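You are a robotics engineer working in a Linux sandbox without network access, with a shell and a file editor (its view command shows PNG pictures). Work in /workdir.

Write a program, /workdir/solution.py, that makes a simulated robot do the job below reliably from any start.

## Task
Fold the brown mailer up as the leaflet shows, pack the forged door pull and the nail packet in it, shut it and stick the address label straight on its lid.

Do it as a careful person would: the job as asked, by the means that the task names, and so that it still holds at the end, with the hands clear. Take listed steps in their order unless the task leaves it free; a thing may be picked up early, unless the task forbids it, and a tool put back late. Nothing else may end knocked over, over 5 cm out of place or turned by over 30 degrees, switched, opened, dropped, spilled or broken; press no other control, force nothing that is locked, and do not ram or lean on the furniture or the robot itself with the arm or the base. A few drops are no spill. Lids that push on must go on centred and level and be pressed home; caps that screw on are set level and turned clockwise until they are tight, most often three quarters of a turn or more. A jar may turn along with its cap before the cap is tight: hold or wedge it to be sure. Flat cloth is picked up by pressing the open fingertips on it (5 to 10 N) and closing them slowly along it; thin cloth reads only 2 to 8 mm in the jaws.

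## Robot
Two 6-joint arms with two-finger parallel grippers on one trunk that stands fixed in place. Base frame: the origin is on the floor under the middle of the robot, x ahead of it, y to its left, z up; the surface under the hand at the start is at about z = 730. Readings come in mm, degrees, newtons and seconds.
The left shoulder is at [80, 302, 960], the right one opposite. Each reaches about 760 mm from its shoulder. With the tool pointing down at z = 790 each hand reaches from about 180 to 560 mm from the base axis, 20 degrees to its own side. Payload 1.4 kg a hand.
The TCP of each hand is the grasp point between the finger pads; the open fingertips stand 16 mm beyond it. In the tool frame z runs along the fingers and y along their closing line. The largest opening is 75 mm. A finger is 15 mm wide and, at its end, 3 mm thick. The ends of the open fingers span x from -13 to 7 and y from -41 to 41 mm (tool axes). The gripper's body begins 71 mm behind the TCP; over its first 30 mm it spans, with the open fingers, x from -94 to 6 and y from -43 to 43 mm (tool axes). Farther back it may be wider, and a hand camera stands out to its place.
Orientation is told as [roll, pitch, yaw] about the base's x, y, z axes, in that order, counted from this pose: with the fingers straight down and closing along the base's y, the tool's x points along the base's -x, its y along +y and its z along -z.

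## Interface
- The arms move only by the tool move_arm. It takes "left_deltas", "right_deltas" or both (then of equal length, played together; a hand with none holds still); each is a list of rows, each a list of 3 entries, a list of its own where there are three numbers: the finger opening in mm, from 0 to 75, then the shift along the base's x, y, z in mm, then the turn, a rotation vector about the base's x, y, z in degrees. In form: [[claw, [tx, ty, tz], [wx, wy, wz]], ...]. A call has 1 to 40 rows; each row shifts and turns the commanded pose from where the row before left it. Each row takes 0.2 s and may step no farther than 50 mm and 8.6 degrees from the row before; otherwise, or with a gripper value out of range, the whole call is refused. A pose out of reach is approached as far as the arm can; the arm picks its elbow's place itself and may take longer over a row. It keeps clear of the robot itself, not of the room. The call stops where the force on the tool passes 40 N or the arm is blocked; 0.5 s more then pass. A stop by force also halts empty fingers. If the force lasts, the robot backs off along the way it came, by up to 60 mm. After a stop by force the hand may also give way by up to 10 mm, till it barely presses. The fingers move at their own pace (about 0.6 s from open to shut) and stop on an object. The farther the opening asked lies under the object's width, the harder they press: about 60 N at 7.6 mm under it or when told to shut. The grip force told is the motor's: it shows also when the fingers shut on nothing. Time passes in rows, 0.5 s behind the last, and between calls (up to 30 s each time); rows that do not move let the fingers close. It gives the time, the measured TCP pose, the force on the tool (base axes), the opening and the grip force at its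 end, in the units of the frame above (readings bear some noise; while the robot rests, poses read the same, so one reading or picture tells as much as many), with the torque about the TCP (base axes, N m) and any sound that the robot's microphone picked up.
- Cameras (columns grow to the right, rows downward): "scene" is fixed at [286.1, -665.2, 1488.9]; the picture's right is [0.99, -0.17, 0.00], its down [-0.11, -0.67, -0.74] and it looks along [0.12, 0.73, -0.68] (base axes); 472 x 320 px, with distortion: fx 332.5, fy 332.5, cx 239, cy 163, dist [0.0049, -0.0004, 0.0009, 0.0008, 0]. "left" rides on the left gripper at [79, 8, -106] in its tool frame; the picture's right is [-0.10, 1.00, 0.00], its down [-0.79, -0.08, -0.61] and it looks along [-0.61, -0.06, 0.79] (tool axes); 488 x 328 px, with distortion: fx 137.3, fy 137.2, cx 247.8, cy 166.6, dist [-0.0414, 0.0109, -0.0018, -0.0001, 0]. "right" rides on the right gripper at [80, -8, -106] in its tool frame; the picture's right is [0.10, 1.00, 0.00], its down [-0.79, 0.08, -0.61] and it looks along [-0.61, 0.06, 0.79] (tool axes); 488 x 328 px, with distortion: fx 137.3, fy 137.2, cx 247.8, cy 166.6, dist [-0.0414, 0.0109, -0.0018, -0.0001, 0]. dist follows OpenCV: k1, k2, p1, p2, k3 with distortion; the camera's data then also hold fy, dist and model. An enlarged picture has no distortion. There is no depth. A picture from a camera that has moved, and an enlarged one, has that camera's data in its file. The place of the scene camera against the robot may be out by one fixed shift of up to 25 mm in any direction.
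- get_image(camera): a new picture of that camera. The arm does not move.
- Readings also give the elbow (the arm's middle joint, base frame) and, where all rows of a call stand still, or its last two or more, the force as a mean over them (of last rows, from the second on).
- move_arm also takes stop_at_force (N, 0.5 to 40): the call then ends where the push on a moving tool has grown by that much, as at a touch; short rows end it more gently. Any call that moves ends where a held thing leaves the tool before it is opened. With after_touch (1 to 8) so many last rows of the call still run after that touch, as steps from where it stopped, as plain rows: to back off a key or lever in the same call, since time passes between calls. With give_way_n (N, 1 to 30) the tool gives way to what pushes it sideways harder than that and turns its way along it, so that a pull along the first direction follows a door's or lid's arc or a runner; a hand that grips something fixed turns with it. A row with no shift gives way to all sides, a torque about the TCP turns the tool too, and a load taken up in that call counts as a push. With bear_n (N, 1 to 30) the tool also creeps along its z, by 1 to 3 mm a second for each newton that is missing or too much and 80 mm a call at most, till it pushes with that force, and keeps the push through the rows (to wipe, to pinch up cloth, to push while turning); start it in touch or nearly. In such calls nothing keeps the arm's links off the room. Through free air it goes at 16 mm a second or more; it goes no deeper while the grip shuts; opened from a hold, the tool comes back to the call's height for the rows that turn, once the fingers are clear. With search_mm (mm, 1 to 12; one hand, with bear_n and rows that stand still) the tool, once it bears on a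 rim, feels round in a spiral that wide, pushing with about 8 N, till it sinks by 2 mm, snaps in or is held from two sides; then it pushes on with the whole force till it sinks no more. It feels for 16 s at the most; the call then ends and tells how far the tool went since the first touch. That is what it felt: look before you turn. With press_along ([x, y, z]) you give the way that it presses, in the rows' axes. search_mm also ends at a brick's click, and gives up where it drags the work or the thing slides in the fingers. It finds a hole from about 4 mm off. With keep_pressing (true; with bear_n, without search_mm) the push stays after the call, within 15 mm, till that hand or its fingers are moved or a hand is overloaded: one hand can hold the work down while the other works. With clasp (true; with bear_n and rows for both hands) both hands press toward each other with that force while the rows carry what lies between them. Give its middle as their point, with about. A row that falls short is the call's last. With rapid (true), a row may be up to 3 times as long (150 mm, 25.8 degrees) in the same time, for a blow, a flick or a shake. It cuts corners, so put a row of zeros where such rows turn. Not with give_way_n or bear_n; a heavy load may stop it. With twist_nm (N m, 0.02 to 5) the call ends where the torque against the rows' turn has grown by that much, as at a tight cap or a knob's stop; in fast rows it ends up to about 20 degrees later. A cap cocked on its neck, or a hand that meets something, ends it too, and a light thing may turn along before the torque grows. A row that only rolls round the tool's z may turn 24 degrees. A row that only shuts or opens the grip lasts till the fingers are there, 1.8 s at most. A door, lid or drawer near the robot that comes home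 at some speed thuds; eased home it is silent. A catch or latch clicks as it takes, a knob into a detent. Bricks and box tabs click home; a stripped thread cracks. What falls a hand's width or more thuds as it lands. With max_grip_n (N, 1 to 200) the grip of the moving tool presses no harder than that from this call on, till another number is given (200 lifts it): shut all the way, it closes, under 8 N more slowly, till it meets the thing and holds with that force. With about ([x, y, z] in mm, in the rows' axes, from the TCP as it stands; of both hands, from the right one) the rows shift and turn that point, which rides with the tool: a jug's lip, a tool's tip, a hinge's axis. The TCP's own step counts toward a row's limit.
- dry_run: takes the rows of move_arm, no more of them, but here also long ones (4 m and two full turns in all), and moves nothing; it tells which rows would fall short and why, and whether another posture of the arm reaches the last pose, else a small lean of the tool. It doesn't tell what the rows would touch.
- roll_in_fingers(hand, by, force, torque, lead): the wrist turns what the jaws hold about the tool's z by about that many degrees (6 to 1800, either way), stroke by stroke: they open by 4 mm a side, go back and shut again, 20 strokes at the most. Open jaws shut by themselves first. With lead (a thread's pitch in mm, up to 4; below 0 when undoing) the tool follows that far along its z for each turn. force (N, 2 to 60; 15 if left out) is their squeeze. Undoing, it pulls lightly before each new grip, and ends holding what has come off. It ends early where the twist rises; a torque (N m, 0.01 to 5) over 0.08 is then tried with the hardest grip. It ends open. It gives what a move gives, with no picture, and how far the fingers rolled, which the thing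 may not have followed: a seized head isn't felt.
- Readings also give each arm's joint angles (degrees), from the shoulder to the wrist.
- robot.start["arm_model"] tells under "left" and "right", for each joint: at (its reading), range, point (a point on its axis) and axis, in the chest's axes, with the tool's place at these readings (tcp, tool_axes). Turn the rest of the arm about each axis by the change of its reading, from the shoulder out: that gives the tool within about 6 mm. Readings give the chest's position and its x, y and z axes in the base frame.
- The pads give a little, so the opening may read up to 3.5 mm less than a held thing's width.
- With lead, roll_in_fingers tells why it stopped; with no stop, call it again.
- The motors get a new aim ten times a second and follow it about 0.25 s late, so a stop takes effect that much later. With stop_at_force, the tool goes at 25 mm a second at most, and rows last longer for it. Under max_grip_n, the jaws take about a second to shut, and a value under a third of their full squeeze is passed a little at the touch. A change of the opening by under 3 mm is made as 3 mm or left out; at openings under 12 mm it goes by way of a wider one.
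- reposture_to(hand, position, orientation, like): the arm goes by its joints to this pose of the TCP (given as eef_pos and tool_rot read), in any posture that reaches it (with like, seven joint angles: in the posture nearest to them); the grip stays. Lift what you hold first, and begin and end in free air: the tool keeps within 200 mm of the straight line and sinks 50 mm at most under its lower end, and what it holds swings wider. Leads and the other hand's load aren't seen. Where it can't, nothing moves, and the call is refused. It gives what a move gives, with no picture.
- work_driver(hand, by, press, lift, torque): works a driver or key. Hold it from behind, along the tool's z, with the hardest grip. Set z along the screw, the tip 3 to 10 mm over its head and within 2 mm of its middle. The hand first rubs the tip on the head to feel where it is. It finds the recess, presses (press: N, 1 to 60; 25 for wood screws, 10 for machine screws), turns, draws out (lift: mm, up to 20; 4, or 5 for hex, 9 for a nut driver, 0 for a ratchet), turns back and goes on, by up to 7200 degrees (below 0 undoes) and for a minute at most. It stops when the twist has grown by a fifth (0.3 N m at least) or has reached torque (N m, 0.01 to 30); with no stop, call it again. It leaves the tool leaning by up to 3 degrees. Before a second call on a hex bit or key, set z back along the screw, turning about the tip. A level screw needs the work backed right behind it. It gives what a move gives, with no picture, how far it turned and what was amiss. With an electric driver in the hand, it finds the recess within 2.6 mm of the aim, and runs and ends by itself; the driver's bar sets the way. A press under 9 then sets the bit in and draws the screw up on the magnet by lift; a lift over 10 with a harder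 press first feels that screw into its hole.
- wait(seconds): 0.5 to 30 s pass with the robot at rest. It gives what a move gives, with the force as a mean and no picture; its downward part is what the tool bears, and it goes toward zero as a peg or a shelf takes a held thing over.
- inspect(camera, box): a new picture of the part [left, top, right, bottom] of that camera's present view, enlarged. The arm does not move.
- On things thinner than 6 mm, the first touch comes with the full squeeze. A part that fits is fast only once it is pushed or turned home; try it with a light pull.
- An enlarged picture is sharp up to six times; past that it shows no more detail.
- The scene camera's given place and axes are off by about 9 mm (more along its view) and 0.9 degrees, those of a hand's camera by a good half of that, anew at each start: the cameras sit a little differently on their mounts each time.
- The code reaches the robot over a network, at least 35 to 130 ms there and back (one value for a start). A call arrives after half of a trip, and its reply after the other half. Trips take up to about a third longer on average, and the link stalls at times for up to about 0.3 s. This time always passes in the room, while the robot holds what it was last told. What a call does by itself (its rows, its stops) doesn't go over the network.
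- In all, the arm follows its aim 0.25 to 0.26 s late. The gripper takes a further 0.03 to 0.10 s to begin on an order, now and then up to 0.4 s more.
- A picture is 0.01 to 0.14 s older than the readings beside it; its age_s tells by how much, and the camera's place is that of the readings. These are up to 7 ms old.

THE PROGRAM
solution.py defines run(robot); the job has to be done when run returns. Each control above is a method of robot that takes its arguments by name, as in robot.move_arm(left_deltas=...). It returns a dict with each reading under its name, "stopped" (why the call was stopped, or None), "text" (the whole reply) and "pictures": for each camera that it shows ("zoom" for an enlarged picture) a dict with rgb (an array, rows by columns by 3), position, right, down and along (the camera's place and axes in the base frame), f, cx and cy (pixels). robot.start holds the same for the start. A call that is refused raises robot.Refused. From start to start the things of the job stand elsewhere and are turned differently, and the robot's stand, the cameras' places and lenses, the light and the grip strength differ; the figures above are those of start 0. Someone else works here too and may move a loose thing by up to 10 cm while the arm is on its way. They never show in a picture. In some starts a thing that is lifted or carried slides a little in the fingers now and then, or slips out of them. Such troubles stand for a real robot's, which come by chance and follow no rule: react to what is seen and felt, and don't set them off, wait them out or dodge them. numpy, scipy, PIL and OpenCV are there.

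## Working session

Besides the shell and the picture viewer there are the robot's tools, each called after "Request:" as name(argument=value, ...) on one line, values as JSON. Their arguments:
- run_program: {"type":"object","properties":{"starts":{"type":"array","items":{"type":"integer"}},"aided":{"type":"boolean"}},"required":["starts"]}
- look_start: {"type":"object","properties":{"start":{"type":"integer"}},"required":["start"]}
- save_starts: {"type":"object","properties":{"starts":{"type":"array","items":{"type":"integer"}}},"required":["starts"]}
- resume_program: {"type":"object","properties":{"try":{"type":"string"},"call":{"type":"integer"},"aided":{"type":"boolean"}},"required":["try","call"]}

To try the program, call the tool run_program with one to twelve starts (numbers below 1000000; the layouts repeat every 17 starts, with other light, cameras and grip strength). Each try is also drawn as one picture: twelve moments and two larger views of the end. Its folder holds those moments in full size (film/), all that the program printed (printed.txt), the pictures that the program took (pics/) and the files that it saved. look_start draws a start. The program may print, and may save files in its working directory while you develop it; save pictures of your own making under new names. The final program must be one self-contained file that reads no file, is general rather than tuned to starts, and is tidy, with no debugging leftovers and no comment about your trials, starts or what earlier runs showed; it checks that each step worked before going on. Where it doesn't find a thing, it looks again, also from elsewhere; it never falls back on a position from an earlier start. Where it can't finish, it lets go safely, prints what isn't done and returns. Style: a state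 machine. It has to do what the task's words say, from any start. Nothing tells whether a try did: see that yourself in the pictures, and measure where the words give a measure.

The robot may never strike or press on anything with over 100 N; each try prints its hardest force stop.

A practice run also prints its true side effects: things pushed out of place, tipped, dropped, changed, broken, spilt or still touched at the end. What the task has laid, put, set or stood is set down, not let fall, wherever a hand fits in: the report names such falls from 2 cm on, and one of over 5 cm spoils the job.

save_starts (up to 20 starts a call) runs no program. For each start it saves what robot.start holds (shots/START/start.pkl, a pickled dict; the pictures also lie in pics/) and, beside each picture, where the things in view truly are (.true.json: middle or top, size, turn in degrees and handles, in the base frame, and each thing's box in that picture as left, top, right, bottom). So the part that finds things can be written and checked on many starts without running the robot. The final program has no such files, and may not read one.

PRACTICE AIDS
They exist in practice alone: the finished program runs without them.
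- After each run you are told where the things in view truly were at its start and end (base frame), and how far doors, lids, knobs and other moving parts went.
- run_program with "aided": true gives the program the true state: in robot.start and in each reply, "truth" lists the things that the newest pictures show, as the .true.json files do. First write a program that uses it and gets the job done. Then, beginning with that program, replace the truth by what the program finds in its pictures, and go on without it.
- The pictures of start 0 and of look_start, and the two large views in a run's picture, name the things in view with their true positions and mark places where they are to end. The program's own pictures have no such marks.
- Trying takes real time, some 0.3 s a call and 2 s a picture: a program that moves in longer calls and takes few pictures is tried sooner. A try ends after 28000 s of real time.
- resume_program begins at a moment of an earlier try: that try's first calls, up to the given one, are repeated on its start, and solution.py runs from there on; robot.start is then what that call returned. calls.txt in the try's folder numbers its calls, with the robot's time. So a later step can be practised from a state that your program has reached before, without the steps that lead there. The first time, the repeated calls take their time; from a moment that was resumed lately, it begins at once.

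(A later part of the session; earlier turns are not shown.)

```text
truly, parts that move: brown mailer right outer wall turns from 90 (shut) to 0 (open) degrees: -0 at the start, -0 to 90.5 on the way, 89.4 at the end; brown mailer back wall turns from 90 (shut) to 0 (open) degrees: -0 at the start, -0.2 to 150.4 on the way, 91 at the end; brown mailer right back ear turns from 90 (shut) to 0 (open) degrees: 0 at the start, -37.4 to 139.1 on the way, 89.5 at the end; brown mailer right wall top turns from 90 (shut) to 0 (open) degrees: 0 at the start, -0.1 to 98.8 on the way, 87.2 at the end; brown mailer left inner wall turns from 90 (shut) to 0 (open) degrees: 0 at the start, 0 to 105.2 on the way, 87.8 at the end; brown mailer left back ear turns from 90 (shut) to 0 (open) degrees: 0 at the start, -37.4 to 139.5 on the way, 89.5 at the end; brown mailer front wall turns from 90 (shut) to 0 (open) degrees: 0 at the start, -0.1 to 158 on the way, 89.4 at the end; brown mailer left lid wing turns from 90 (shut) to 0 (open) degrees: 0 at the start, -0.2 to 167.8 on the way, 97.3 at the end
pack: the pull is not in the jaws
done @846 cpu 499 wall 3347

start 45: the program ran to its end; ended at 1718 s after 845 calls; force stops 0; side effects: none; picture: runs/099_start45/film.png
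truly, at the start (base frame, mm): brown mailer middle [388.0, 97.0, 731.0], turned 155.0 degrees; forged door pull middle [546.0, 308.0, 744.0], turned 96.0 degrees; brown mailer inside top [386.0, 93.0, 733.0], turned 155.0 degrees; nail packet middle [429.0, 301.0, 739.0], turned 3.0 degrees; address label middle [494.0, -269.0, 805.0], turned -87.0 degrees; brown mailer lid middle [321.0, -46.0, 731.0], turned to -0.0 degrees (shut 90.0, open 0.0); brown mailer tuck flap middle [289.0, -113.0, 731.0], turned to -0.0 degrees (shut 90.0, open 0.0); brown mailer left lid wing middle [407.0, -87.0, 731.0], turned to 0.0 degrees (shut 90.0, open 0.0); brown mailer back wall middle [354.0, 25.0, 731.0], turned to -0.0 degrees (shut 90.0, open 0.0); brown mailer right front ear middle [322.0, 213.0, 731.0], turned to -0.0 degrees (shut 90.0, open 0.0); brown mailer right lid wing middle [234.0, -7.0, 731.0], turned to 0.0 degrees (shut 90.0, open 0.0); brown mailer left back ear middle [453.0, -20.0, 731.0], turned to 0.0 degrees (shut 90.0, open 0.0); brown mailer front wall middle [421.0, 169.0, 731.0], turned to 0.0 degrees (shut 90.0, open 0.0); brown mailer right back ear middle [256.0, 72.0, 731.0], turned to 0.0 degrees (shut 90.0, open 0.0); brown mailer right outer wall middle [284.0, 145.0, 731.0], turned to -0.0 degrees (shut 90.0, open 0.0); brown mailer right wall top middle [258.0, 157.0, 731.0], turned to 0.0 degrees (shut 90.0, open 0.0)
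truly, at the end (base frame, mm): brown mailer middle [378.0, 59.0, 731.0], turned -93.0 degrees; forged door pull middle [356.0, 65.0, 747.0], turned -91.0 degrees; brown mailer inside top [382.0, 58.0, 733.0], turned -93.0 degrees; address label middle [381.0, 59.0, 782.0], turned -92.0 degrees; brown mailer lid middle [379.0, 59.0, 780.0], turned to 91.5 degrees (shut 90.0, open 0.0); brown mailer front wall middle [324.0, 61.0, 757.0], turned to 89.4 degrees (shut 90.0, open 0.0); brown mailer tuck flap middle [327.0, 61.0, 756.0], turned to 88.0 degrees (shut 90.0, open 0.0); brown mailer left wall top middle [382.0, 144.0, 783.0], turned to 81.2 degrees (shut 90.0, open 0.0); brown mailer right wall top middle [374.0, -27.0, 782.0], turned to 91.9 degrees (shut 90.0, open 0.0); brown mailer left lid wing middle [382.0, 135.0, 762.0], turned to 91.7 degrees (shut 90.0, open 0.0); brown mailer right lid wing middle [375.0, -16.0, 762.0], turned to 96.1 degrees (shut 90.0, open 0.0); brown mailer left front ear middle [351.0, 145.0, 756.0], turned to 89.5 degrees (shut 90.0, open 0.0); brown mailer left inner wall middle [382.0, 140.0, 759.0], turned to 97.9 degrees (shut 90.0, open 0.0); brown mailer right inner wall middle [375.0, -23.0, 757.0], turned to 87.3 degrees (shut 90.0, open 0.0); brown mailer back wall middle [432.0, 56.0, 757.0], turned to 91.0 degrees (shut 90.0, open 0.0); brown mailer left outer wall middle [382.0, 147.0, 757.0], turned to 89.5 degrees (shut 90.0, open 0.0)
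truly, parts that move: brown mailer lid turns from 90 (shut) to 0 (open) degrees: -0 at the start, -22.9 to 91.5 on the way, 91.5 at the end; brown mailer tuck flap turns from 90 (shut) to 0 (open) degrees: -0 at the start, -6.8 to 110.8 on the way, 88 at the end; brown mailer left lid wing turns from 90 (shut) to 0 (open) degrees: 0 at the start, -0.1 to 161.8 on the way, 91.7 at the end; brown mailer back wall turns from 90 (shut) to 0 (open) degrees: -0 at the start, -0.3 to 154.5 on the way, 91 at the end; brown mailer right front ear turns from 90 (shut) to 0 (open) degrees: -0 at the start, -71.5 to 148.5 on the way, 89.4 at the end; brown mailer right lid wing turns from 90 (shut) to 0 (open) degrees: 0 at the start, -1.3 to 165.2 on the way, 96.1 at the end; brown mailer left back ear turns from 90 (shut) to 0 (open) degrees: 0 at the start, -52.8 to 137.1 on the way, 89.5 at the end; brown mailer front wall turns from 90 (shut) to 0 (open) degrees: 0 at the start, 0 to 158.6 on the way, 89.4 at the end
ears: stopped in row 6 (left hand): the held thing left the tool; the commanded pose is now the measured one
done @845 cpu 401 wall 3150

start 50: the program ran to its end; ended at 1714 s after 839 calls; force stops 0; side effects: none; picture: runs/099_start50/film.png
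truly, at the start (base frame, mm): brown mailer middle [261.0, 25.0, 731.0], turned -63.0 degrees; forged door pull middle [476.0, 294.0, 744.0], turned -105.0 degrees; brown mailer inside top [265.0, 27.0, 733.0], turned -63.0 degrees; nail packet middle [251.0, 351.0, 739.0], turned -64.0 degrees; address label middle [367.0, -215.0, 805.0], turned -92.0 degrees; brown mailer right outer wall middle [312.0, -77.0, 731.0], turned to -0.0 degrees (shut 90.0, open 0.0); brown mailer left lid wing middle [360.0, 181.0, 731.0], turned to 0.0 degrees (shut 90.0, open 0.0); brown mailer right front ear middle [240.0, -107.0, 731.0], turned to -0.0 degrees (shut 90.0, open 0.0); brown mailer right wall top middle [325.0, -103.0, 731.0], turned to 0.0 degrees (shut 90.0, open 0.0); brown mailer front wall middle [190.0, -10.0, 731.0], turned to 0.0 degrees (shut 90.0, open 0.0); brown mailer left back ear middle [283.0, 157.0, 731.0], turned to 0.0 degrees (shut 90.0, open 0.0); brown mailer right back ear middle [380.0, -37.0, 731.0], turned to 0.0 degrees (shut 90.0, open 0.0); brown mailer right inner wall middle [338.0, -128.0, 731.0], turned to 0.0 degrees (shut 90.0, open 0.0); brown mailer back wall middle [333.0, 61.0, 731.0], turned to -0.0 degrees (shut 90.0, open 0.0); brown mailer left wall top middle [197.0, 153.0, 731.0], turned to 0.0 degrees (shut 90.0, open 0.0); brown mailer left inner wall middle [185.0, 178.0, 731.0], turned to 0.0 degrees (shut 90.0, open 0.0)
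truly, at the end (base frame, mm): brown mailer middle [437.0, 96.0, 731.0], turned -92.0 degrees; forged door pull middle [409.0, 96.0, 747.0], turned 88.0 degrees; brown mailer inside top [441.0, 96.0, 733.0], turned -92.0 degrees; nail packet middle [452.0, 99.0, 742.0], turned -93.0 degrees; address label middle [367.0, -215.0, 805.0], turned -92.0 degrees; brown mailer left wall top middle [441.0, 181.0, 783.0], turned to 80.7 degrees (shut 90.0, open 0.0); brown mailer left inner wall middle [441.0, 177.0, 759.0], turned to 98.4 degrees (shut 90.0, open 0.0); brown mailer left outer wall middle [441.0, 184.0, 757.0], turned to 89.5 degrees (shut 90.0, open 0.0); brown mailer left lid wing middle [484.0, 170.0, 838.0], turned to 94.7 degrees (shut 90.0, open 0.0); brown mailer front wall middle [384.0, 98.0, 757.0], turned to 90.5 degrees (shut 90.0, open 0.0); brown mailer right lid wing middle [478.0, 19.0, 838.0], turned to 95.2 degrees (shut 90.0, open 0.0); brown mailer lid middle [499.0, 94.0, 834.0], turned to -8.7 degrees (shut 90.0, open 0.0); brown mailer tuck flap middle [509.0, 93.0, 908.0], turned to 1.4 degrees (shut 90.0, open 0.0); brown mailer back wall middle [491.0, 94.0, 757.0], turned to 90.3 degrees (shut 90.0, open 0.0); brown mailer right wall top middle [434.0, 11.0, 782.0], turned to 92.1 degrees (shut 90.0, open 0.0); brown mailer right inner wall middle [434.0, 15.0, 757.0], turned to 87.1 degrees (shut 90.0, open 0.0)
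truly, parts that move: brown mailer right outer wall turns from 90 (shut) to 0 (open) degrees: -0 at the start, -0 to 90.6 on the way, 89.4 at the end; brown mailer left lid wing turns from 90 (shut) to 0 (open) degrees: 0 at the start, 0 to 168.4 on the way, 94.7 at the end; brown mailer right front ear turns from 90 (shut) to 0 (open) degrees: -0 at the start, -74.8 to 144.4 on the way, 89.5 at the end; brown mailer right wall top turns from 90 (shut) to 0 (open) degrees: 0 at the start, -0.1 to 99.3 on the way, 92.1 at the end; brown mailer front wall turns from 90 (shut) to 0 (open) degrees: 0 at the start, 0 to 159.7 on the way, 90.5 at the end; brown mailer left back ear turns from 90 (shut) to 0 (open) degrees: 0 at the start, -68.1 to 142.7 on the way, 89.5 at the end; brown mailer right back ear turns from 90 (shut) to 0 (open) degrees: 0 at the start, -68.1 to 139.7 on the way, 89.5 at the end; brown mailer right inner wall turns from 90 (shut) to 0 (open) degrees: 0 at the start, 0 to 109.9 on the way, 87.1 at the end
front_wall: the front wall does not stay upright
tuck: a pose is out of reach
tuck: a pose is out of reach
tuck: a pose is out of reach
tuck: a pose is out of reach
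tuck: a pose is out of reach
give_up @839 cpu 459 wall 3186

start 51: the program ran to its end; ended at 1690 s after 816 calls; force stops 0; side effects: none; picture: runs/099_start51/film.png
truly, at the start (base frame, mm): brown mailer middle [461.0, 122.0, 731.0], turned -144.0 degrees; forged door pull middle [532.0, 425.0, 744.0], turned -133.0 degrees; brown mailer inside top [463.0, 119.0, 733.0], turned -144.0 degrees; nail packet middle [419.0, 307.0, 739.0], turned 31.0 degrees; address label middle [386.0, -305.0, 805.0], turned -126.0 degrees; brown mailer right inner wall middle [322.0, 22.0, 731.0], turned to 0.0 degrees (shut 90.0, open 0.0); brown mailer right wall top middle [345.0, 39.0, 731.0], turned to 0.0 degrees (shut 90.0, open 0.0); brown mailer front wall middle [415.0, 187.0, 731.0], turned to 0.0 degrees (shut 90.0, open 0.0); brown mailer right outer wall middle [369.0, 56.0, 731.0], turned to -0.0 degrees (shut 90.0, open 0.0); brown mailer left front ear middle [503.0, 249.0, 731.0], turned to -0.0 degrees (shut 90.0, open 0.0); brown mailer right back ear middle [419.0, -4.0, 731.0], turned to 0.0 degrees (shut 90.0, open 0.0); brown mailer right front ear middle [327.0, 122.0, 731.0], turned to -0.0 degrees (shut 90.0, open 0.0); brown mailer right lid wing middle [477.0, -62.0, 731.0], turned to 0.0 degrees (shut 90.0, open 0.0); brown mailer left outer wall middle [553.0, 189.0, 731.0], turned to -0.0 degrees (shut 90.0, open 0.0); brown mailer left wall top middle [577.0, 206.0, 731.0], turned to 0.0 degrees (shut 90.0, open 0.0); brown mailer left inner wall middle [600.0, 223.0, 731.0], turned to 0.0 degrees (shut 90.0, open 0.0)
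truly, at the end (base frame, mm): brown mailer middle [386.0, 50.0, 731.0], turned -92.0 degrees; forged door pull middle [364.0, 52.0, 747.0], turned 87.0 degrees; brown mailer inside top [390.0, 50.0, 733.0], turned -92.0 degrees; address label middle [387.0, 49.0, 782.0], turned -91.0 degrees; brown mailer lid middle [387.0, 50.0, 780.0], turned to 91.5 degrees (shut 90.0, open 0.0); brown mailer front wall middle [332.0, 52.0, 757.0], turned to 89.4 degrees (shut 90.0, open 0.0); brown mailer tuck flap middle [335.0, 52.0, 756.0], turned to 88.0 degrees (shut 90.0, open 0.0); brown mailer left wall top middle [390.0, 135.0, 783.0], turned to 81.0 degrees (shut 90.0, open 0.0); brown mailer right wall top middle [383.0, -35.0, 783.0], turned to 80.8 degrees (shut 90.0, open 0.0); brown mailer left lid wing middle [389.0, 125.0, 762.0], turned to 97.5 degrees (shut 90.0, open 0.0); brown mailer right lid wing middle [383.0, -25.0, 762.0], turned to 96.0 degrees (shut 90.0, open 0.0); brown mailer left inner wall middle [390.0, 131.0, 759.0], turned to 98.1 degrees (shut 90.0, open 0.0); brown mailer left front ear middle [359.0, 136.0, 756.0], turned to 89.5 degrees (shut 90.0, open 0.0); brown mailer right inner wall middle [383.0, -31.0, 759.0], turned to 98.3 degrees (shut 90.0, open 0.0); brown mailer back wall middle [440.0, 48.0, 757.0], turned to 91.0 degrees (shut 90.0, open 0.0); brown mailer left outer wall middle [390.0, 138.0, 757.0], turned to 89.5 degrees (shut 90.0, open 0.0)
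truly, parts that move: brown mailer right inner wall turns from 90 (shut) to 0 (open) degrees: 0 at the start, 0 to 111 on the way, 98.3 at the end; brown mailer right wall top turns from 90 (shut) to 0 (open) degrees: 0 at the start, -0.2 to 99.4 on the way, 80.8 at the end; brown mailer front wall turns from 90 (shut) to 0 (open) degrees: 0 at the start, 0 to 159.7 on the way, 89.4 at the end; brown mailer right outer wall turns from 90 (shut) to 0 (open) degrees: -0 at the start, -0.1 to 90.6 on the way, 89.5 at the end; brown mailer left front ear turns from 90 (shut) to 0 (open) degrees: -0 at the start, -74.9 to 150.9 on the way, 89.5 at the end; brown mailer right back ear turns from 90 (shut) to 0 (open) degrees: 0 at the start, -50.1 to 138 on the way, 89.5 at the end; brown mailer right front ear turns from 90 (shut) to 0 (open) degrees: -0 at the start, -74.9 to 149 on the way, 89.5 at the end; brown mailer right lid wing turns from 90 (shut) to 0 (open) degrees: 0 at the start, -0.3 to 165.2 on the way, 96 at the end
done @816 cpu 422 wall 3248

start 39: the program ran to its end; ended at 1570 s after 788 calls; force stops 0; side effects: none; picture: runs/099_start39/film.png
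truly, at the start (base frame, mm): brown mailer middle [426.0, 94.0, 731.0], turned -66.0 degrees; forged door pull middle [587.0, 400.0, 744.0], turned -101.0 degrees; brown mailer inside top [430.0, 96.0, 733.0], turned -66.0 degrees; nail packet middle [478.0, 374.0, 739.0], turned 28.0 degrees; address label middle [506.0, -196.0, 805.0], turned -92.0 degrees; brown mailer front wall middle [354.0, 63.0, 731.0], turned to 0.0 degrees (shut 90.0, open 0.0); brown mailer right front ear middle [398.0, -36.0, 731.0], turned to -0.0 degrees (shut 90.0, open 0.0); brown mailer left inner wall middle [358.0, 251.0, 731.0], turned to 0.0 degrees (shut 90.0, open 0.0); brown mailer left wall top middle [369.0, 225.0, 731.0], turned to 0.0 degrees (shut 90.0, open 0.0); brown mailer left outer wall middle [381.0, 199.0, 731.0], turned to -0.0 degrees (shut 90.0, open 0.0); brown mailer left front ear middle [311.0, 163.0, 731.0], turned to -0.0 degrees (shut 90.0, open 0.0); brown mailer right outer wall middle [472.0, -10.0, 731.0], turned to -0.0 degrees (shut 90.0, open 0.0); brown mailer left back ear middle [455.0, 225.0, 731.0], turned to 0.0 degrees (shut 90.0, open 0.0); brown mailer right wall top middle [483.0, -37.0, 731.0], turned to 0.0 degrees (shut 90.0, open 0.0); brown mailer right inner wall middle [495.0, -63.0, 731.0], turned to 0.0 degrees (shut 90.0, open 0.0); brown mailer left lid wing middle [534.0, 245.0, 731.0], turned to 0.0 degrees (shut 90.0, open 0.0)
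truly, at the end (base frame, mm): brown mailer middle [386.0, 54.0, 731.0], turned -95.0 degrees; forged door pull middle [364.0, 55.0, 747.0], turned -95.0 degrees; brown mailer inside top [390.0, 53.0, 733.0], turned -95.0 degrees; address label middle [389.0, 53.0, 782.0], turned -91.0 degrees; brown mailer lid middle [386.0, 54.0, 780.0], turned to 91.5 degrees (shut 90.0, open 0.0); brown mailer front wall middle [332.0, 59.0, 757.0], turned to 89.4 degrees (shut 90.0, open 0.0); brown mailer tuck flap middle [335.0, 58.0, 756.0], turned to 88.0 degrees (shut 90.0, open 0.0); brown mailer right wall top middle [378.0, -31.0, 783.0], turned to 80.8 degrees (shut 90.0, open 0.0); brown mailer left wall top middle [394.0, 139.0, 783.0], turned to 80.5 degrees (shut 90.0, open 0.0); brown mailer right lid wing middle [379.0, -21.0, 762.0], turned to 94.8 degrees (shut 90.0, open 0.0); brown mailer left lid wing middle [393.0, 128.0, 762.0], turned to 96.3 degrees (shut 90.0, open 0.0); brown mailer right inner wall middle [378.0, -27.0, 759.0], turned to 98.3 degrees (shut 90.0, open 0.0); brown mailer left inner wall middle [393.0, 135.0, 759.0], turned to 98.6 degrees (shut 90.0, open 0.0); brown mailer back wall middle [439.0, 49.0, 757.0], turned to 91.0 degrees (shut 90.0, open 0.0); brown mailer right outer wall middle [377.0, -34.0, 757.0], turned to 89.5 degrees (shut 90.0, open 0.0); brown mailer left outer wall middle [394.0, 142.0, 757.0], turned to 89.5 degrees (shut 90.0, open 0.0)
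truly, parts that move: brown mailer front wall turns from 90 (shut) to 0 (open) degrees: 0 at the start, -0.1 to 159.4 on the way, 89.4 at the end; brown mailer right front ear turns from 90 (shut) to 0 (open) degrees: -0 at the start, -73.9 to 147.6 on the way, 89.5 at the end; brown mailer left inner wall turns from 90 (shut) to 0 (open) degrees: 0 at the start, 0 to 111.2 on the way, 98.6 at the end; brown mailer left wall top turns from 90 (shut) to 0 (open) degrees: 0 at the start, 0 to 99.2 on the way, 80.5 at the end; brown mailer left outer wall turns from 90 (shut) to 0 (open) degrees: -0 at the start, -0 to 90.5 on the way, 89.5 at the end; brown mailer left front ear turns from 90 (shut) to 0 (open) degrees: -0 at the start, -73.9 to 151.8 on the way, 89.5 at the end; brown mailer right outer wall turns from 90 (shut) to 0 (open) degrees: -0 at the start, -0 to 90.5 on the way, 89.5 at the end; brown mailer left back ear turns from 90 (shut) to 0 (open) degrees: 0 at the start, -62.1 to 139.8 on the way, 89.5 at the end
done @788 cpu 335 wall 2891

start 40: the program ran to its end; ended at 1717 s after 863 calls; force stops 0; side effects: none; picture: runs/099_start40/film.png
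truly, at the start (base frame, mm): brown mailer middle [431.0, -50.0, 731.0], turned -57.0 degrees; forged door pull middle [513.0, 172.0, 744.0], turned 11.0 degrees; brown mailer inside top [435.0, -48.0, 733.0], turned -57.0 degrees; nail packet middle [330.0, 216.0, 739.0], turned -38.0 degrees; address label middle [513.0, -290.0, 805.0], turned -121.0 degrees; brown mailer front wall middle [365.0, -94.0, 731.0], turned to 0.0 degrees (shut 90.0, open 0.0); brown mailer left inner wall middle [337.0, 93.0, 731.0], turned to 0.0 degrees (shut 90.0, open 0.0); brown mailer left wall top middle [353.0, 69.0, 731.0], turned to 0.0 degrees (shut 90.0, open 0.0); brown mailer left front ear middle [306.0, -3.0, 731.0], turned to -0.0 degrees (shut 90.0, open 0.0); brown mailer left back ear middle [437.0, 83.0, 731.0], turned to 0.0 degrees (shut 90.0, open 0.0); brown mailer left outer wall middle [369.0, 45.0, 731.0], turned to -0.0 degrees (shut 90.0, open 0.0); brown mailer right front ear middle [425.0, -184.0, 731.0], turned to -0.0 degrees (shut 90.0, open 0.0); brown mailer left lid wing middle [512.0, 116.0, 731.0], turned to 0.0 degrees (shut 90.0, open 0.0); brown mailer right outer wall middle [494.0, -146.0, 731.0], turned to -0.0 degrees (shut 90.0, open 0.0); brown mailer right wall top middle [510.0, -170.0, 731.0], turned to 0.0 degrees (shut 90.0, open 0.0); brown mailer back wall middle [498.0, -7.0, 731.0], turned to -0.0 degrees (shut 90.0, open 0.0)
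truly, at the end (base frame, mm): brown mailer middle [366.0, 44.0, 731.0], turned -89.0 degrees; forged door pull middle [341.0, 46.0, 747.0], turned -89.0 degrees; address label middle [366.0, 42.0, 782.0], turned -90.0 degrees; brown mailer lid middle [366.0, 44.0, 780.0], turned to 91.5 degrees (shut 90.0, open 0.0); brown mailer front wall middle [311.0, 43.0, 757.0], turned to 89.4 degrees (shut 90.0, open 0.0); brown mailer tuck flap middle [315.0, 43.0, 756.0], turned to 88.0 degrees (shut 90.0, open 0.0); brown mailer right wall top middle [367.0, -42.0, 783.0], turned to 84.4 degrees (shut 90.0, open 0.0); brown mailer left wall top middle [365.0, 129.0, 783.0], turned to 80.8 degrees (shut 90.0, open 0.0); brown mailer right lid wing middle [367.0, -32.0, 762.0], turned to 95.6 degrees (shut 90.0, open 0.0); brown mailer left lid wing middle [365.0, 119.0, 762.0], turned to 95.4 degrees (shut 90.0, open 0.0); brown mailer right inner wall middle [367.0, -38.0, 758.0], turned to 94.7 degrees (shut 90.0, open 0.0); brown mailer left inner wall middle [365.0, 125.0, 759.0], turned to 98.3 degrees (shut 90.0, open 0.0); brown mailer back wall middle [419.0, 44.0, 757.0], turned to 91.0 degrees (shut 90.0, open 0.0); brown mailer right outer wall middle [367.0, -45.0, 757.0], turned to 89.5 degrees (shut 90.0, open 0.0); brown mailer left outer wall middle [364.0, 132.0, 757.0], turned to 89.5 degrees (shut 90.0, open 0.0); label feeder middle [565.0, -321.0, 767.0], turned -121.0 degrees
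truly, parts that move: brown mailer front wall turns from 90 (shut) to 0 (open) degrees: 0 at the start, -0.4 to 159 on the way, 89.4 at the end; brown mailer left inner wall turns from 90 (shut) to 0 (open) degrees: 0 at the start, 0 to 110.2 on the way, 98.3 at the end; brown mailer left wall top turns from 90 (shut) to 0 (open) degrees: 0 at the start, -0.1 to 99.4 on the way, 80.8 at the end; brown mailer left front ear turns from 90 (shut) to 0 (open) degrees: -0 at the start, -72.7 to 152.1 on the way, 89.5 at the end; brown mailer left back ear turns from 90 (shut) to 0 (open) degrees: 0 at the start, -66.3 to 138.9 on the way, 89.5 at the end; brown mailer left outer wall turns from 90 (shut) to 0 (open) degrees: -0 at the start, -0 to 90.6 on the way, 89.5 at the end; brown mailer right front ear turns from 90 (shut) to 0 (open) degrees: -0 at the start, -72.7 to 148 on the way, 89.5 at the end; brown mailer left lid wing turns from 90 (shut) to 0 (open) degrees: 0 at the start, 0 to 166.1 on the way, 95.4 at the end
done @863 cpu 384 wall 3170

start 42: the program ran to its end; ended at 1648 s after 837 calls; force stops 1, the hardest at 40 N; side effects: none; picture: runs/099_start42/film.png
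truly, at the start (base frame, mm): brown mailer middle [382.0, 119.0, 731.0], turned -60.0 degrees; forged door pull middle [339.0, 446.0, 744.0], turned -83.0 degrees; brown mailer inside top [385.0, 121.0, 733.0], turned -60.0 degrees; nail packet middle [511.0, 391.0, 739.0], turned 145.0 degrees; address label middle [451.0, -118.0, 805.0], turned -123.0 degrees; brown mailer left back ear middle [396.0, 252.0, 731.0], turned to 0.0 degrees (shut 90.0, open 0.0); brown mailer right front ear middle [368.0, -14.0, 731.0], turned to -0.0 degrees (shut 90.0, open 0.0); brown mailer front wall middle [313.0, 80.0, 731.0], turned to 0.0 degrees (shut 90.0, open 0.0); brown mailer left inner wall middle [297.0, 268.0, 731.0], turned to 0.0 degrees (shut 90.0, open 0.0); brown mailer left lid wing middle [472.0, 281.0, 731.0], turned to 0.0 degrees (shut 90.0, open 0.0); brown mailer left wall top middle [311.0, 243.0, 731.0], turned to 0.0 degrees (shut 90.0, open 0.0); brown mailer left outer wall middle [325.0, 218.0, 731.0], turned to -0.0 degrees (shut 90.0, open 0.0); brown mailer right outer wall middle [439.0, 20.0, 731.0], turned to -0.0 degrees (shut 90.0, open 0.0); brown mailer right wall top middle [453.0, -5.0, 731.0], turned to 0.0 degrees (shut 90.0, open 0.0); brown mailer left front ear middle [260.0, 174.0, 731.0], turned to -0.0 degrees (shut 90.0, open 0.0); brown mailer right inner wall middle [467.0, -29.0, 731.0], turned to 0.0 degrees (shut 90.0, open 0.0)
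truly, at the end (base frame, mm): brown mailer middle [382.0, 49.0, 731.0], turned -94.0 degrees; brown mailer inside top [386.0, 49.0, 733.0], turned -94.0 degrees; address label middle [381.0, 49.0, 782.0], turned -92.0 degrees; brown mailer lid middle [383.0, 49.0, 780.0], turned to 91.5 degrees (shut 90.0, open 0.0); brown mailer front wall middle [328.0, 53.0, 757.0], turned to 89.4 degrees (shut 90.0, open 0.0); brown mailer right wall top middle [376.0, -36.0, 783.0], turned to 80.7 degrees (shut 90.0, open 0.0); brown mailer left wall top middle [388.0, 134.0, 782.0], turned to 91.4 degrees (shut 90.0, open 0.0); brown mailer right lid wing middle [377.0, -26.0, 762.0], turned to 93.9 degrees (shut 90.0, open 0.0); brown mailer left lid wing middle [388.0, 124.0, 762.0], turned to 95.9 degrees (shut 90.0, open 0.0); brown mailer right inner wall middle [376.0, -32.0, 759.0], turned to 98.4 degrees (shut 90.0, open 0.0); brown mailer back wall middle [435.0, 46.0, 757.0], turned to 91.0 degrees (shut 90.0, open 0.0); brown mailer left inner wall middle [388.0, 131.0, 757.0], turned to 87.8 degrees (shut 90.0, open 0.0); brown mailer right outer wall middle [376.0, -39.0, 757.0], turned to 89.5 degrees (shut 90.0, open 0.0); brown mailer left outer wall middle [388.0, 138.0, 757.0], turned to 89.4 degrees (shut 90.0, open 0.0); label feeder middle [501.0, -151.0, 767.0], turned -123.0 degrees
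truly, parts that move: brown mailer left back ear turns from 90 (shut) to 0 (open) degrees: 0 at the start, -52.8 to 139.7 on the way, 89.5 at the end; brown mailer right front ear turns from 90 (shut) to 0 (open) degrees: -0 at the start, -70.9 to 142.1 on the way, 89.5 at the end; brown mailer front wall turns from 90 (shut) to 0 (open) degrees: 0 at the start, -0.1 to 158.4 on the way, 89.4 at the end; brown mailer left inner wall turns from 90 (shut) to 0 (open) degrees: 0 at the start, 0 to 111.5 on the way, 87.8 at the end; brown mailer left lid wing turns from 90 (shut) to 0 (open) degrees: 0 at the start, -0.1 to 165.3 on the way, 95.9 at the end; brown mailer left wall top turns from 90 (shut) to 0 (open) degrees: 0 at the start, 0 to 98.9 on the way, 91.4 at the end; brown mailer left outer wall turns from 90 (shut) to 0 (open) degrees: -0 at the start, -0.2 to 90.5 on the way, 89.4 at the end; brown mailer right outer wall turns from 90 (shut) to 0 (open) degrees: -0 at the start, -0 to 90.5 on the way, 89.5 at the end
front_wall: stopped in row 7 (right hand): the force on the tool passed its limit at 40 N (the readings are from after the stop); the commanded pose is now the measured one
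done @837 cpu 375 wall 3131

start 43: the program ran to its end; ended at 1476 s after 800 calls; force stops 0; side effects: none; picture: runs/099_start43/film.png
truly, at the start (base frame, mm): brown mailer middle [415.0, 78.0, 731.0], turned -111.0 degrees; forged door pull middle [519.0, 365.0, 744.0], turned 118.0 degrees; brown mailer inside top [419.0, 77.0, 733.0], turned -111.0 degrees; nail packet middle [407.0, 354.0, 739.0], turned 157.0 degrees; address label middle [586.0, -218.0, 805.0], turned -87.0 degrees; brown mailer right front ear middle [303.0, 5.0, 731.0], turned to -0.0 degrees (shut 90.0, open 0.0); brown mailer left front ear middle [381.0, 207.0, 731.0], turned to -0.0 degrees (shut 90.0, open 0.0); brown mailer right wall top middle [363.0, -55.0, 731.0], turned to 0.0 degrees (shut 90.0, open 0.0); brown mailer right inner wall middle [353.0, -82.0, 731.0], turned to 0.0 degrees (shut 90.0, open 0.0); brown mailer right outer wall middle [374.0, -28.0, 731.0], turned to -0.0 degrees (shut 90.0, open 0.0); brown mailer left inner wall middle [477.0, 238.0, 731.0], turned to 0.0 degrees (shut 90.0, open 0.0); brown mailer left wall top middle [467.0, 211.0, 731.0], turned to 0.0 degrees (shut 90.0, open 0.0); brown mailer left outer wall middle [456.0, 184.0, 731.0], turned to -0.0 degrees (shut 90.0, open 0.0); brown mailer front wall middle [341.0, 107.0, 731.0], turned to 0.0 degrees (shut 90.0, open 0.0); brown mailer right back ear middle [449.0, -51.0, 731.0], turned to 0.0 degrees (shut 90.0, open 0.0); brown mailer left back ear middle [527.0, 151.0, 731.0], turned to 0.0 degrees (shut 90.0, open 0.0)
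truly, at the end (base frame, mm): brown mailer middle [384.0, 55.0, 731.0], turned -91.0 degrees; forged door pull middle [361.0, 57.0, 747.0], turned 90.0 degrees; address label middle [383.0, 55.0, 782.0], turned -91.0 degrees; brown mailer lid middle [385.0, 55.0, 780.0], turned to 91.5 degrees (shut 90.0, open 0.0); brown mailer front wall middle [330.0, 56.0, 757.0], turned to 89.4 degrees (shut 90.0, open 0.0); brown mailer tuck flap middle [333.0, 56.0, 756.0], turned to 88.0 degrees (shut 90.0, open 0.0); brown mailer right wall top middle [383.0, -30.0, 783.0], turned to 80.4 degrees (shut 90.0, open 0.0); brown mailer left wall top middle [385.0, 140.0, 783.0], turned to 80.5 degrees (shut 90.0, open 0.0); brown mailer right lid wing middle [384.0, -20.0, 762.0], turned to 96.9 degrees (shut 90.0, open 0.0); brown mailer left lid wing middle [385.0, 130.0, 762.0], turned to 97.1 degrees (shut 90.0, open 0.0); brown mailer right inner wall middle [383.0, -26.0, 759.0], turned to 98.7 degrees (shut 90.0, open 0.0); brown mailer left inner wall middle [385.0, 137.0, 759.0], turned to 98.5 degrees (shut 90.0, open 0.0); brown mailer left front ear middle [354.0, 141.0, 756.0], turned to 89.5 degrees (shut 90.0, open 0.0); brown mailer back wall middle [438.0, 55.0, 757.0], turned to 91.0 degrees (shut 90.0, open 0.0); brown mailer right outer wall middle [383.0, -33.0, 757.0], turned to 89.5 degrees (shut 90.0, open 0.0); brown mailer left outer wall middle [385.0, 144.0, 757.0], turned to 89.5 degrees (shut 90.0, open 0.0)
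truly, parts that move: brown mailer right front ear turns from 90 (shut) to 0 (open) degrees: -0 at the start, -72.4 to 151.3 on the way, 89.5 at the end; brown mailer left front ear turns from 90 (shut) to 0 (open) degrees: -0 at the start, -72.4 to 151.3 on the way, 89.5 at the end; brown mailer right wall top turns from 90 (shut) to 0 (open) degrees: 0 at the start, 0 to 98.9 on the way, 80.4 at the end; brown mailer right inner wall turns from 90 (shut) to 0 (open) degrees: 0 at the start, 0 to 109 on the way, 98.7 at the end; brown mailer right outer wall turns from 90 (shut) to 0 (open) degrees: -0 at the start, -0.3 to 90.5 on the way, 89.5 at the end; brown mailer left inner wall turns from 90 (shut) to 0 (open) degrees: 0 at the start, 0 to 111 on the way, 98.5 at the end; brown mailer left wall top turns from 90 (shut) to 0 (open) degrees: 0 at the start, -0.3 to 98.9 on the way, 80.5 at the end; brown mailer left outer wall turns from 90 (shut) to 0 (open) degrees: -0 at the start, -0 to 90.5 on the way, 89.5 at the end
done @800 cpu 284 wall 2750

start 49: the program ran to its end; ended at 1685 s after 817 calls; force stops 0; side effects: none; picture: runs/099_start49/film.png
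truly, at the start (base frame, mm): brown mailer middle [375.0, 75.0, 731.0], turned -153.0 degrees; forged door pull middle [609.0, 189.0, 744.0], turned -71.0 degrees; brown mailer inside top [377.0, 71.0, 733.0], turned -153.0 degrees; nail packet middle [448.0, 273.0, 739.0], turned -142.0 degrees; address label middle [373.0, -343.0, 805.0], turned -118.0 degrees; brown mailer right back ear middle [314.0, -44.0, 731.0], turned to 0.0 degrees (shut 90.0, open 0.0); brown mailer right wall top middle [248.0, 10.0, 731.0], turned to -0.0 degrees (shut 90.0, open 0.0); brown mailer right inner wall middle [223.0, -3.0, 731.0], turned to -0.0 degrees (shut 90.0, open 0.0); brown mailer right outer wall middle [274.0, 23.0, 731.0], turned to -0.0 degrees (shut 90.0, open 0.0); brown mailer right lid wing middle [363.0, -110.0, 731.0], turned to 0.0 degrees (shut 90.0, open 0.0); brown mailer front wall middle [339.0, 145.0, 731.0], turned to 0.0 degrees (shut 90.0, open 0.0); brown mailer right front ear middle [243.0, 95.0, 731.0], turned to -0.0 degrees (shut 90.0, open 0.0); brown mailer back wall middle [412.0, 4.0, 731.0], turned to -0.0 degrees (shut 90.0, open 0.0); brown mailer lid middle [447.0, -65.0, 731.0], turned to -0.0 degrees (shut 90.0, open 0.0); brown mailer left front ear middle [436.0, 194.0, 731.0], turned to -0.0 degrees (shut 90.0, open 0.0); brown mailer left outer wall middle [477.0, 127.0, 731.0], turned to -0.0 degrees (shut 90.0, open 0.0)
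truly, at the end (base frame, mm): brown mailer middle [383.0, 54.0, 731.0], turned -94.0 degrees; forged door pull middle [362.0, 55.0, 747.0], turned 86.0 degrees; brown mailer inside top [387.0, 54.0, 733.0], turned -94.0 degrees; address label middle [385.0, 52.0, 782.0], turned -92.0 degrees; brown mailer lid middle [384.0, 54.0, 780.0], turned to 91.5 degrees (shut 90.0, open 0.0); brown mailer front wall middle [329.0, 58.0, 757.0], turned to 89.4 degrees (shut 90.0, open 0.0); brown mailer tuck flap middle [332.0, 57.0, 756.0], turned to 88.0 degrees (shut 90.0, open 0.0); brown mailer left wall top middle [389.0, 139.0, 783.0], turned to 80.7 degrees (shut 90.0, open 0.0); brown mailer right wall top middle [377.0, -31.0, 783.0], turned to 88.7 degrees (shut 90.0, open 0.0); brown mailer left lid wing middle [388.0, 129.0, 762.0], turned to 96.0 degrees (shut 90.0, open 0.0); brown mailer right lid wing middle [378.0, -21.0, 762.0], turned to 94.6 degrees (shut 90.0, open 0.0); brown mailer left inner wall middle [389.0, 135.0, 759.0], turned to 98.4 degrees (shut 90.0, open 0.0); brown mailer right inner wall middle [378.0, -27.0, 758.0], turned to 90.5 degrees (shut 90.0, open 0.0); brown mailer back wall middle [437.0, 50.0, 757.0], turned to 91.0 degrees (shut 90.0, open 0.0); brown mailer right outer wall middle [377.0, -34.0, 757.0], turned to 89.4 degrees (shut 90.0, open 0.0); brown mailer left outer wall middle [389.0, 142.0, 757.0], turned to 89.5 degrees (shut 90.0, open 0.0)
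truly, parts that move: brown mailer right back ear turns from 90 (shut) to 0 (open) degrees: 0 at the start, -63.4 to 138.3 on the way, 89.5 at the end; brown mailer right wall top turns from 90 (shut) to 0 (open) degrees: -0 at the start, -0.3 to 99 on the way, 88.7 at the end; brown mailer right inner wall turns from 90 (shut) to 0 (open) degrees: -0 at the start, -0 to 109.4 on the way, 90.5 at the end; brown mailer right outer wall turns from 90 (shut) to 0 (open) degrees: -0 at the start, -0.1 to 90.5 on the way, 89.4 at the end; brown mailer right lid wing turns from 90 (shut) to 0 (open) degrees: 0 at the start, 0 to 164 on the way, 94.6 at the end; brown mailer front wall turns from 90 (shut) to 0 (open) degrees: 0 at the start, 0 to 159.9 on the way, 89.4 at the end; brown mailer right front ear turns from 90 (shut) to 0 (open) degrees: -0 at the start, -75.3 to 150.9 on the way, 89.5 at the end; brown mailer back wall turns from 90 (shut) to 0 (open) degrees: -0 at the start, -0.3 to 157.7 on the way, 91 at the end
done @817 cpu 447 wall 3232

start 48: the program ran to its end; ended at 1656 s after 773 calls; force stops 0; side effects: none; picture: runs/099_start48/film.png
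truly, at the start (base frame, mm): brown mailer middle [369.0, 156.0, 731.0], turned 27.0 degrees; forged door pull middle [553.0, 464.0, 744.0], turned -70.0 degrees; brown mailer inside top [367.0, 160.0, 733.0], turned 27.0 degrees; nail packet middle [312.0, 449.0, 739.0], turned -19.0 degrees; address label middle [395.0, -118.0, 805.0], turned -87.0 degrees; brown mailer left front ear middle [307.0, 38.0, 731.0], turned to -0.0 degrees (shut 90.0, open 0.0); brown mailer right lid wing middle [382.0, 341.0, 731.0], turned to 0.0 degrees (shut 90.0, open 0.0); brown mailer tuck flap middle [264.0, 363.0, 731.0], turned to -0.0 degrees (shut 90.0, open 0.0); brown mailer lid middle [297.0, 297.0, 731.0], turned to -0.0 degrees (shut 90.0, open 0.0); brown mailer left wall top middle [241.0, 92.0, 731.0], turned to -0.0 degrees (shut 90.0, open 0.0); brown mailer left inner wall middle [216.0, 79.0, 731.0], turned to -0.0 degrees (shut 90.0, open 0.0); brown mailer left outer wall middle [267.0, 105.0, 731.0], turned to -0.0 degrees (shut 90.0, open 0.0); brown mailer right back ear middle [430.0, 275.0, 731.0], turned to 0.0 degrees (shut 90.0, open 0.0); brown mailer back wall middle [332.0, 227.0, 731.0], turned to -0.0 degrees (shut 90.0, open 0.0); brown mailer front wall middle [404.0, 86.0, 731.0], turned to 0.0 degrees (shut 90.0, open 0.0); brown mailer left lid wing middle [212.0, 254.0, 731.0], turned to 0.0 degrees (shut 90.0, open 0.0)
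truly, at the end (base frame, mm): brown mailer middle [433.0, 124.0, 731.0], turned -94.0 degrees; forged door pull middle [410.0, 132.0, 747.0], turned 86.0 degrees; brown mailer inside top [437.0, 123.0, 733.0], turned -94.0 degrees; nail packet middle [449.0, 122.0, 742.0], turned -95.0 degrees; address label middle [395.0, -118.0, 805.0], turned -87.0 degrees; brown mailer left wall top middle [439.0, 209.0, 783.0], turned to 80.4 degrees (shut 90.0, open 0.0); brown mailer left inner wall middle [438.0, 205.0, 759.0], turned to 98.7 degrees (shut 90.0, open 0.0); brown mailer left lid wing middle [483.0, 196.0, 838.0], turned to 95.2 degrees (shut 90.0, open 0.0); brown mailer front wall middle [380.0, 127.0, 757.0], turned to 90.5 degrees (shut 90.0, open 0.0); brown mailer lid middle [496.0, 120.0, 834.0], turned to -9.7 degrees (shut 90.0, open 0.0); brown mailer back wall middle [487.0, 120.0, 757.0], turned to 90.1 degrees (shut 90.0, open 0.0); brown mailer tuck flap middle [508.0, 119.0, 907.0], turned to -1.0 degrees (shut 90.0, open 0.0); brown mailer right wall top middle [428.0, 39.0, 783.0], turned to 80.5 degrees (shut 90.0, open 0.0); brown mailer right lid wing middle [473.0, 45.0, 838.0], turned to 94.9 degrees (shut 90.0, open 0.0); brown mailer right inner wall middle [428.0, 42.0, 759.0], turned to 98.6 degrees (shut 90.0, open 0.0); brown mailer right outer wall middle [427.0, 35.0, 757.0], turned to 89.5 degrees (shut 90.0, open 0.0)
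truly, parts that move: brown mailer left front ear turns from 90 (shut) to 0 (open) degrees: -0 at the start, -72.6 to 152.5 on the way, 89.5 at the end; brown mailer right lid wing turns from 90 (shut) to 0 (open) degrees: 0 at the start, -0.1 to 168.1 on the way, 94.9 at the end; brown mailer tuck flap turns from 90 (shut) to 0 (open) degrees: -0 at the start, -8.4 to 34.5 on the way, -1 at the end; brown mailer lid turns from 90 (shut) to 0 (open) degrees: -0 at the start, -29.8 to 21.3 on the way, -9.7 at the end; brown mailer left wall top turns from 90 (shut) to 0 (open) degrees: -0 at the start, -0 to 98 on the way, 80.4 at the end; brown mailer left inner wall turns from 90 (shut) to 0 (open) degrees: -0 at the start, -0 to 111.4 on the way, 98.7 at the end; brown mailer left outer wall turns from 90 (shut) to 0 (open) degrees: -0 at the start, -0.4 to 90.5 on the way, 89.5 at the end; brown mailer right back ear turns from 90 (shut) to 0 (open) degrees: 0 at the start, -56.6 to 140.8 on the way, 89.5 at the end
front_wall: the front wall does not stay upright
tuck: a pose is out of reach
tuck: a pose is out of reach
tuck: a pose is out of reach
tuck: a pose is out of reach
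tuck: the left arm is in the way
give_up @773 cpu 365 wall 3074
```

```bash
cd /workdir && export OMP_NUM_THREADS=1; for r in 099_start50 099_start48; do awk '/== tuck/{f=1} f' runs/$r/trace.txt | grep -E "^#|TROUBLE|==" | sed -E 's/ fe\+.*ERR/ ERR/' | cut -c1-140 | head -14; done; sed -n 1,110p src/j_plan.py
```

```text
== tuck @713 cpu 380
#716 watch (386,40,-89) fr90 ba90 li-8 ERR [-0.9 -3.   1. ] 0.69 
#730 watch (440,99,-94) fr90 ba90 li-8 ERR [-1.2  0.4  0.8] 0.73 
#738 hold_box (441,99,-93) fr90 ba90 li-8 ERR [-1.6  0.1  0.7] 0.64 
TROUBLE tuck Trouble('a pose is out of reach')
== tuck @742 cpu 394
#749 watch (441,99,-93) fr90 ba90 li-9 ERR [-0.1 -0.5  0.1] 0.66 
#758 hold_box (441,98,-93) fr91 ba90 li-8 ERR [0.5 0.3 0.3] 0.62 
TROUBLE tuck Trouble('a pose is out of reach')
== tuck @763 cpu 409
#770 watch (441,98,-93) fr91 ba90 li-8 ERR [-0.6 -3.3  1.1] 0.69 
#779 hold_box (442,98,-92) fr91 ba90 li-9 ERR [-1.8 -3.1  0.9] 0.55 
TROUBLE tuck Trouble('a pose is out of reach')
== tuck @783 cpu 421
== tuck @669 cpu 295
#671 watch (367,83,-84) fr89 ba89 li-10 ERR [-0.1  0.3  0.3] 0.80 
#684 watch (427,127,-95) fr89 ba90 li-10 ERR [0.1 0.  0.4] 0.70 
#691 hold_box (427,126,-95) fr90 ba90 li-10 ERR [2.1 1.4 0.7] 0.68 
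TROUBLE tuck Trouble('a pose is out of reach')
== tuck @695 cpu 306
#701 watch (427,126,-95) fr90 ba90 li-10 ERR [1.2 0.3 0.3] 0.80 
#709 hold_box (427,126,-94) fr90 ba90 li-10 ERR [ 1.1  0.2 -0.3] 0.73 
TROUBLE tuck Trouble('a pose is out of reach')
== tuck @714 cpu 318
#720 watch (427,126,-94) fr90 ba90 li-10 ERR [ 2.4 -0.4 -1. ] 0.67 
#728 hold_box (430,125,-95) fr90 ba90 li-10 ERR [1.4 0.  0.1] 0.68 
TROUBLE tuck Trouble('a pose is out of reach')
== tuck @732 cpu 328


# ---------------------------------------------------------------- where to work

# A stage's poses, the yaw that suits it, and the hand that works, with the place's mirror at 1.
Stage = namedtuple('Stage', 'poses yaw hand')
STAGES = {'walls': Stage(wall_poses, -180, 'left'), 'side': Stage(side_poses, -90, 'right'),
          'wing': Stage(wing_poses, -90, 'right'), 'tuck': Stage(tuck_poses, -90, 'right'),
          'shut': Stage(shut_poses, -90, 'right')}
# A way to take the label: the hand, the corner, the hand's roll, the fingers' turn toward the label's long side,
# their slope, and their place across the label.
Pinch = namedtuple('Pinch', 'hand mirror roll turn slope y')
# Points on the outer faces of fingers that are open for the label, in the tool frame.
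FINGERS = vec(*[(x, side * (11 + thick), z) for side in (1, -1) for edge, thick, z in (
    (-5, 2, 16), (-12, 4, 8), (-18, 5, 0), (-27, 7, -10), (-34, 10, -18), (-40, 12, -25), (-55, 17, -39))
    for x in np.linspace(edge, 7, 9)])


def hands_of(stage, mirror):
    hand = STAGES[stage].hand
    return (hand, OTHER[hand])[::mirror]


def carried(places, points):
    """Points given for the mailer at the origin, with the mailer at each of these places (x, y, yaw)."""
    return points @ inverse(Rz(places[..., 2])) + places[..., None, :] * [1, 1, 0]


def poses_at(places, goals):
    return (carried(places, np.array([goal.tcp() for goal in goals])),
            Rz(places[:, None, 2]) @ np.array([goal.R for goal in goals]))


def posture(arm, p, R, claw=40):
    """The leeway that an arm has from its limits and from the trunk in these poses, and the balls that cover it."""
    q, room = arm.solve(p, R)
    read = 2 * q - arm.bent(q, arm.errors)
    balls = arm.cover(read, claw)
    trunk = (in_bounds(balls) - RADII).min(-1)
    return np.minimum(np.minimum(room, arm.room(read)) - 3, trunk / 2), arm.cover(q, claw)


def apart(balls, others):
    return (norm(balls[..., :, None, :] - others[..., None, :, :]) - RADII[:, None] - RADII).min((-1, -2))


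def clearance(tree, points, radii=0):
    return (tree.query(points, distance_upper_bound=85)[0].clip(0, 85) - radii).min(-1)


def rim_of(shape):
    return placed(np.r_[0, 0, 0, shape[3:]], RIM_PANEL[::3], RIM[::3])


def assess(rig, stage, mirror, shape, places, trees):
    """The arms' least leeway through a stage at each place, and how far it all keeps from each tree's points."""
    pairs = STAGES[stage].poses(Place(ZERO, 0, mirror))
    leeways, balls = zip(*[posture(rig.arms[hand], *poses_at(places, goals))
                           for hand, goals in zip(hands_of(stage, mirror), zip(*pairs))])
    rim = carried(places, rim_of(shape))
    return (np.min(leeways, (0, 2)), apart(*balls).min(1),
            [np.minimum(clearance(tree, rim), clearance(tree, np.concatenate(balls, 1), RADII).min(1)) for tree in trees])


class Bench:
    """What stands on the bench, and where there is room to work."""

    def __init__(self, rig, views, places):
        self.rig, self.places, self.edge = rig, places, near_edge(views)
        self.furniture = furniture(views, places['label'])
        self.pinches = self.best_pinches()

    def fixed(self):
        return np.r_[self.furniture, outline_of('label', self.places['label'])]

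    def loose(self):
        return {name: outline_of(name, place) for name, place in self.places.items() if name != 'label'}

    def points(self, without=None):
        return np.concatenate([self.fixed(), *[points for name, points in self.loose().items() if name != without]])

    def stations(self, stage, mirror, shape):
        """Places for a stage, the present one first; the merit of each; and which loose things are in its way."""
        fixed, loose = cKDTree(self.fixed()), {name: cKDTree(points) for name, points in self.loose().items()}
        usual = vec(380, 40, STAGES[stage].yaw if mirror > 0 else 180 - STAGES[stage].yaw)

        def rate(places):
            leeway, gap, (free, *others) = assess(self.rig, stage, mirror, shape, places, [fixed, *loose.values()])
            blocked = {name: room < 12 for name, room in zip(loose, others)}
            footing = carried(places, grid((-60, 60), (-54, 54), [0]))[..., 0].min(1) - self.edge + 5
            odd = np.hypot(norm((places - usual)[:, :2]) / 60, wrap(places - usual)[:, 2] / 12)
            far = np.hypot(norm((places - shape[:3])[:, :2]) / 150, wrap(places - shape[:3])[:, 2] / 45)
            merit = np.min([leeway, (free - 8) / 2, footing], 0).clip(None, 10) + gap.clip(None, 8) / 2 - odd - far
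            if stage == 'shut':
                merit += np.max(list(self.labelling(places).values()), 0) - 8
            return places, merit - 3 * sum(blocked.values()), blocked

        places = usual + grid(np.arange(-80, 81, 20), np.arange(-180, 281, 20), span(48, 8))
        pairs = STAGES[stage].poses(Place(ZERO, 0, mirror))
        for hand, goals in zip(hands_of(stage, mirror), zip(*pairs)):
            places = places[self.rig.arms[hand].solve(*poses_at(places, goals))[1].min(1) > 2]
        places, merit, _ = rate(np.r_[[shape[:3]], places[clearance(fixed, carried(places, rim_of(shape))) > 8]])
        nearby = places[np.argsort(-merit)[:3], None] + grid(span(7, 7), span(7, 7), span(3, 3))
        return rate(np.r_[places[:1], nearby.reshape(-1, 3)])

    def best_pinches(self):
        """The best few ways of taking the label from its feeder, each with its merit."""
        label, merits = self.places['label'], {}
        feeder = cKDTree(np.r_[self.furniture, label.world(grid(span(60, 6), range(2, 120, 6), range(0, 76, 6)))])
        for hand, mirror, roll, angle in product(HANDS, (1, -1), (180, 0), [*range(25, 106, 10), 110, 115]):
```

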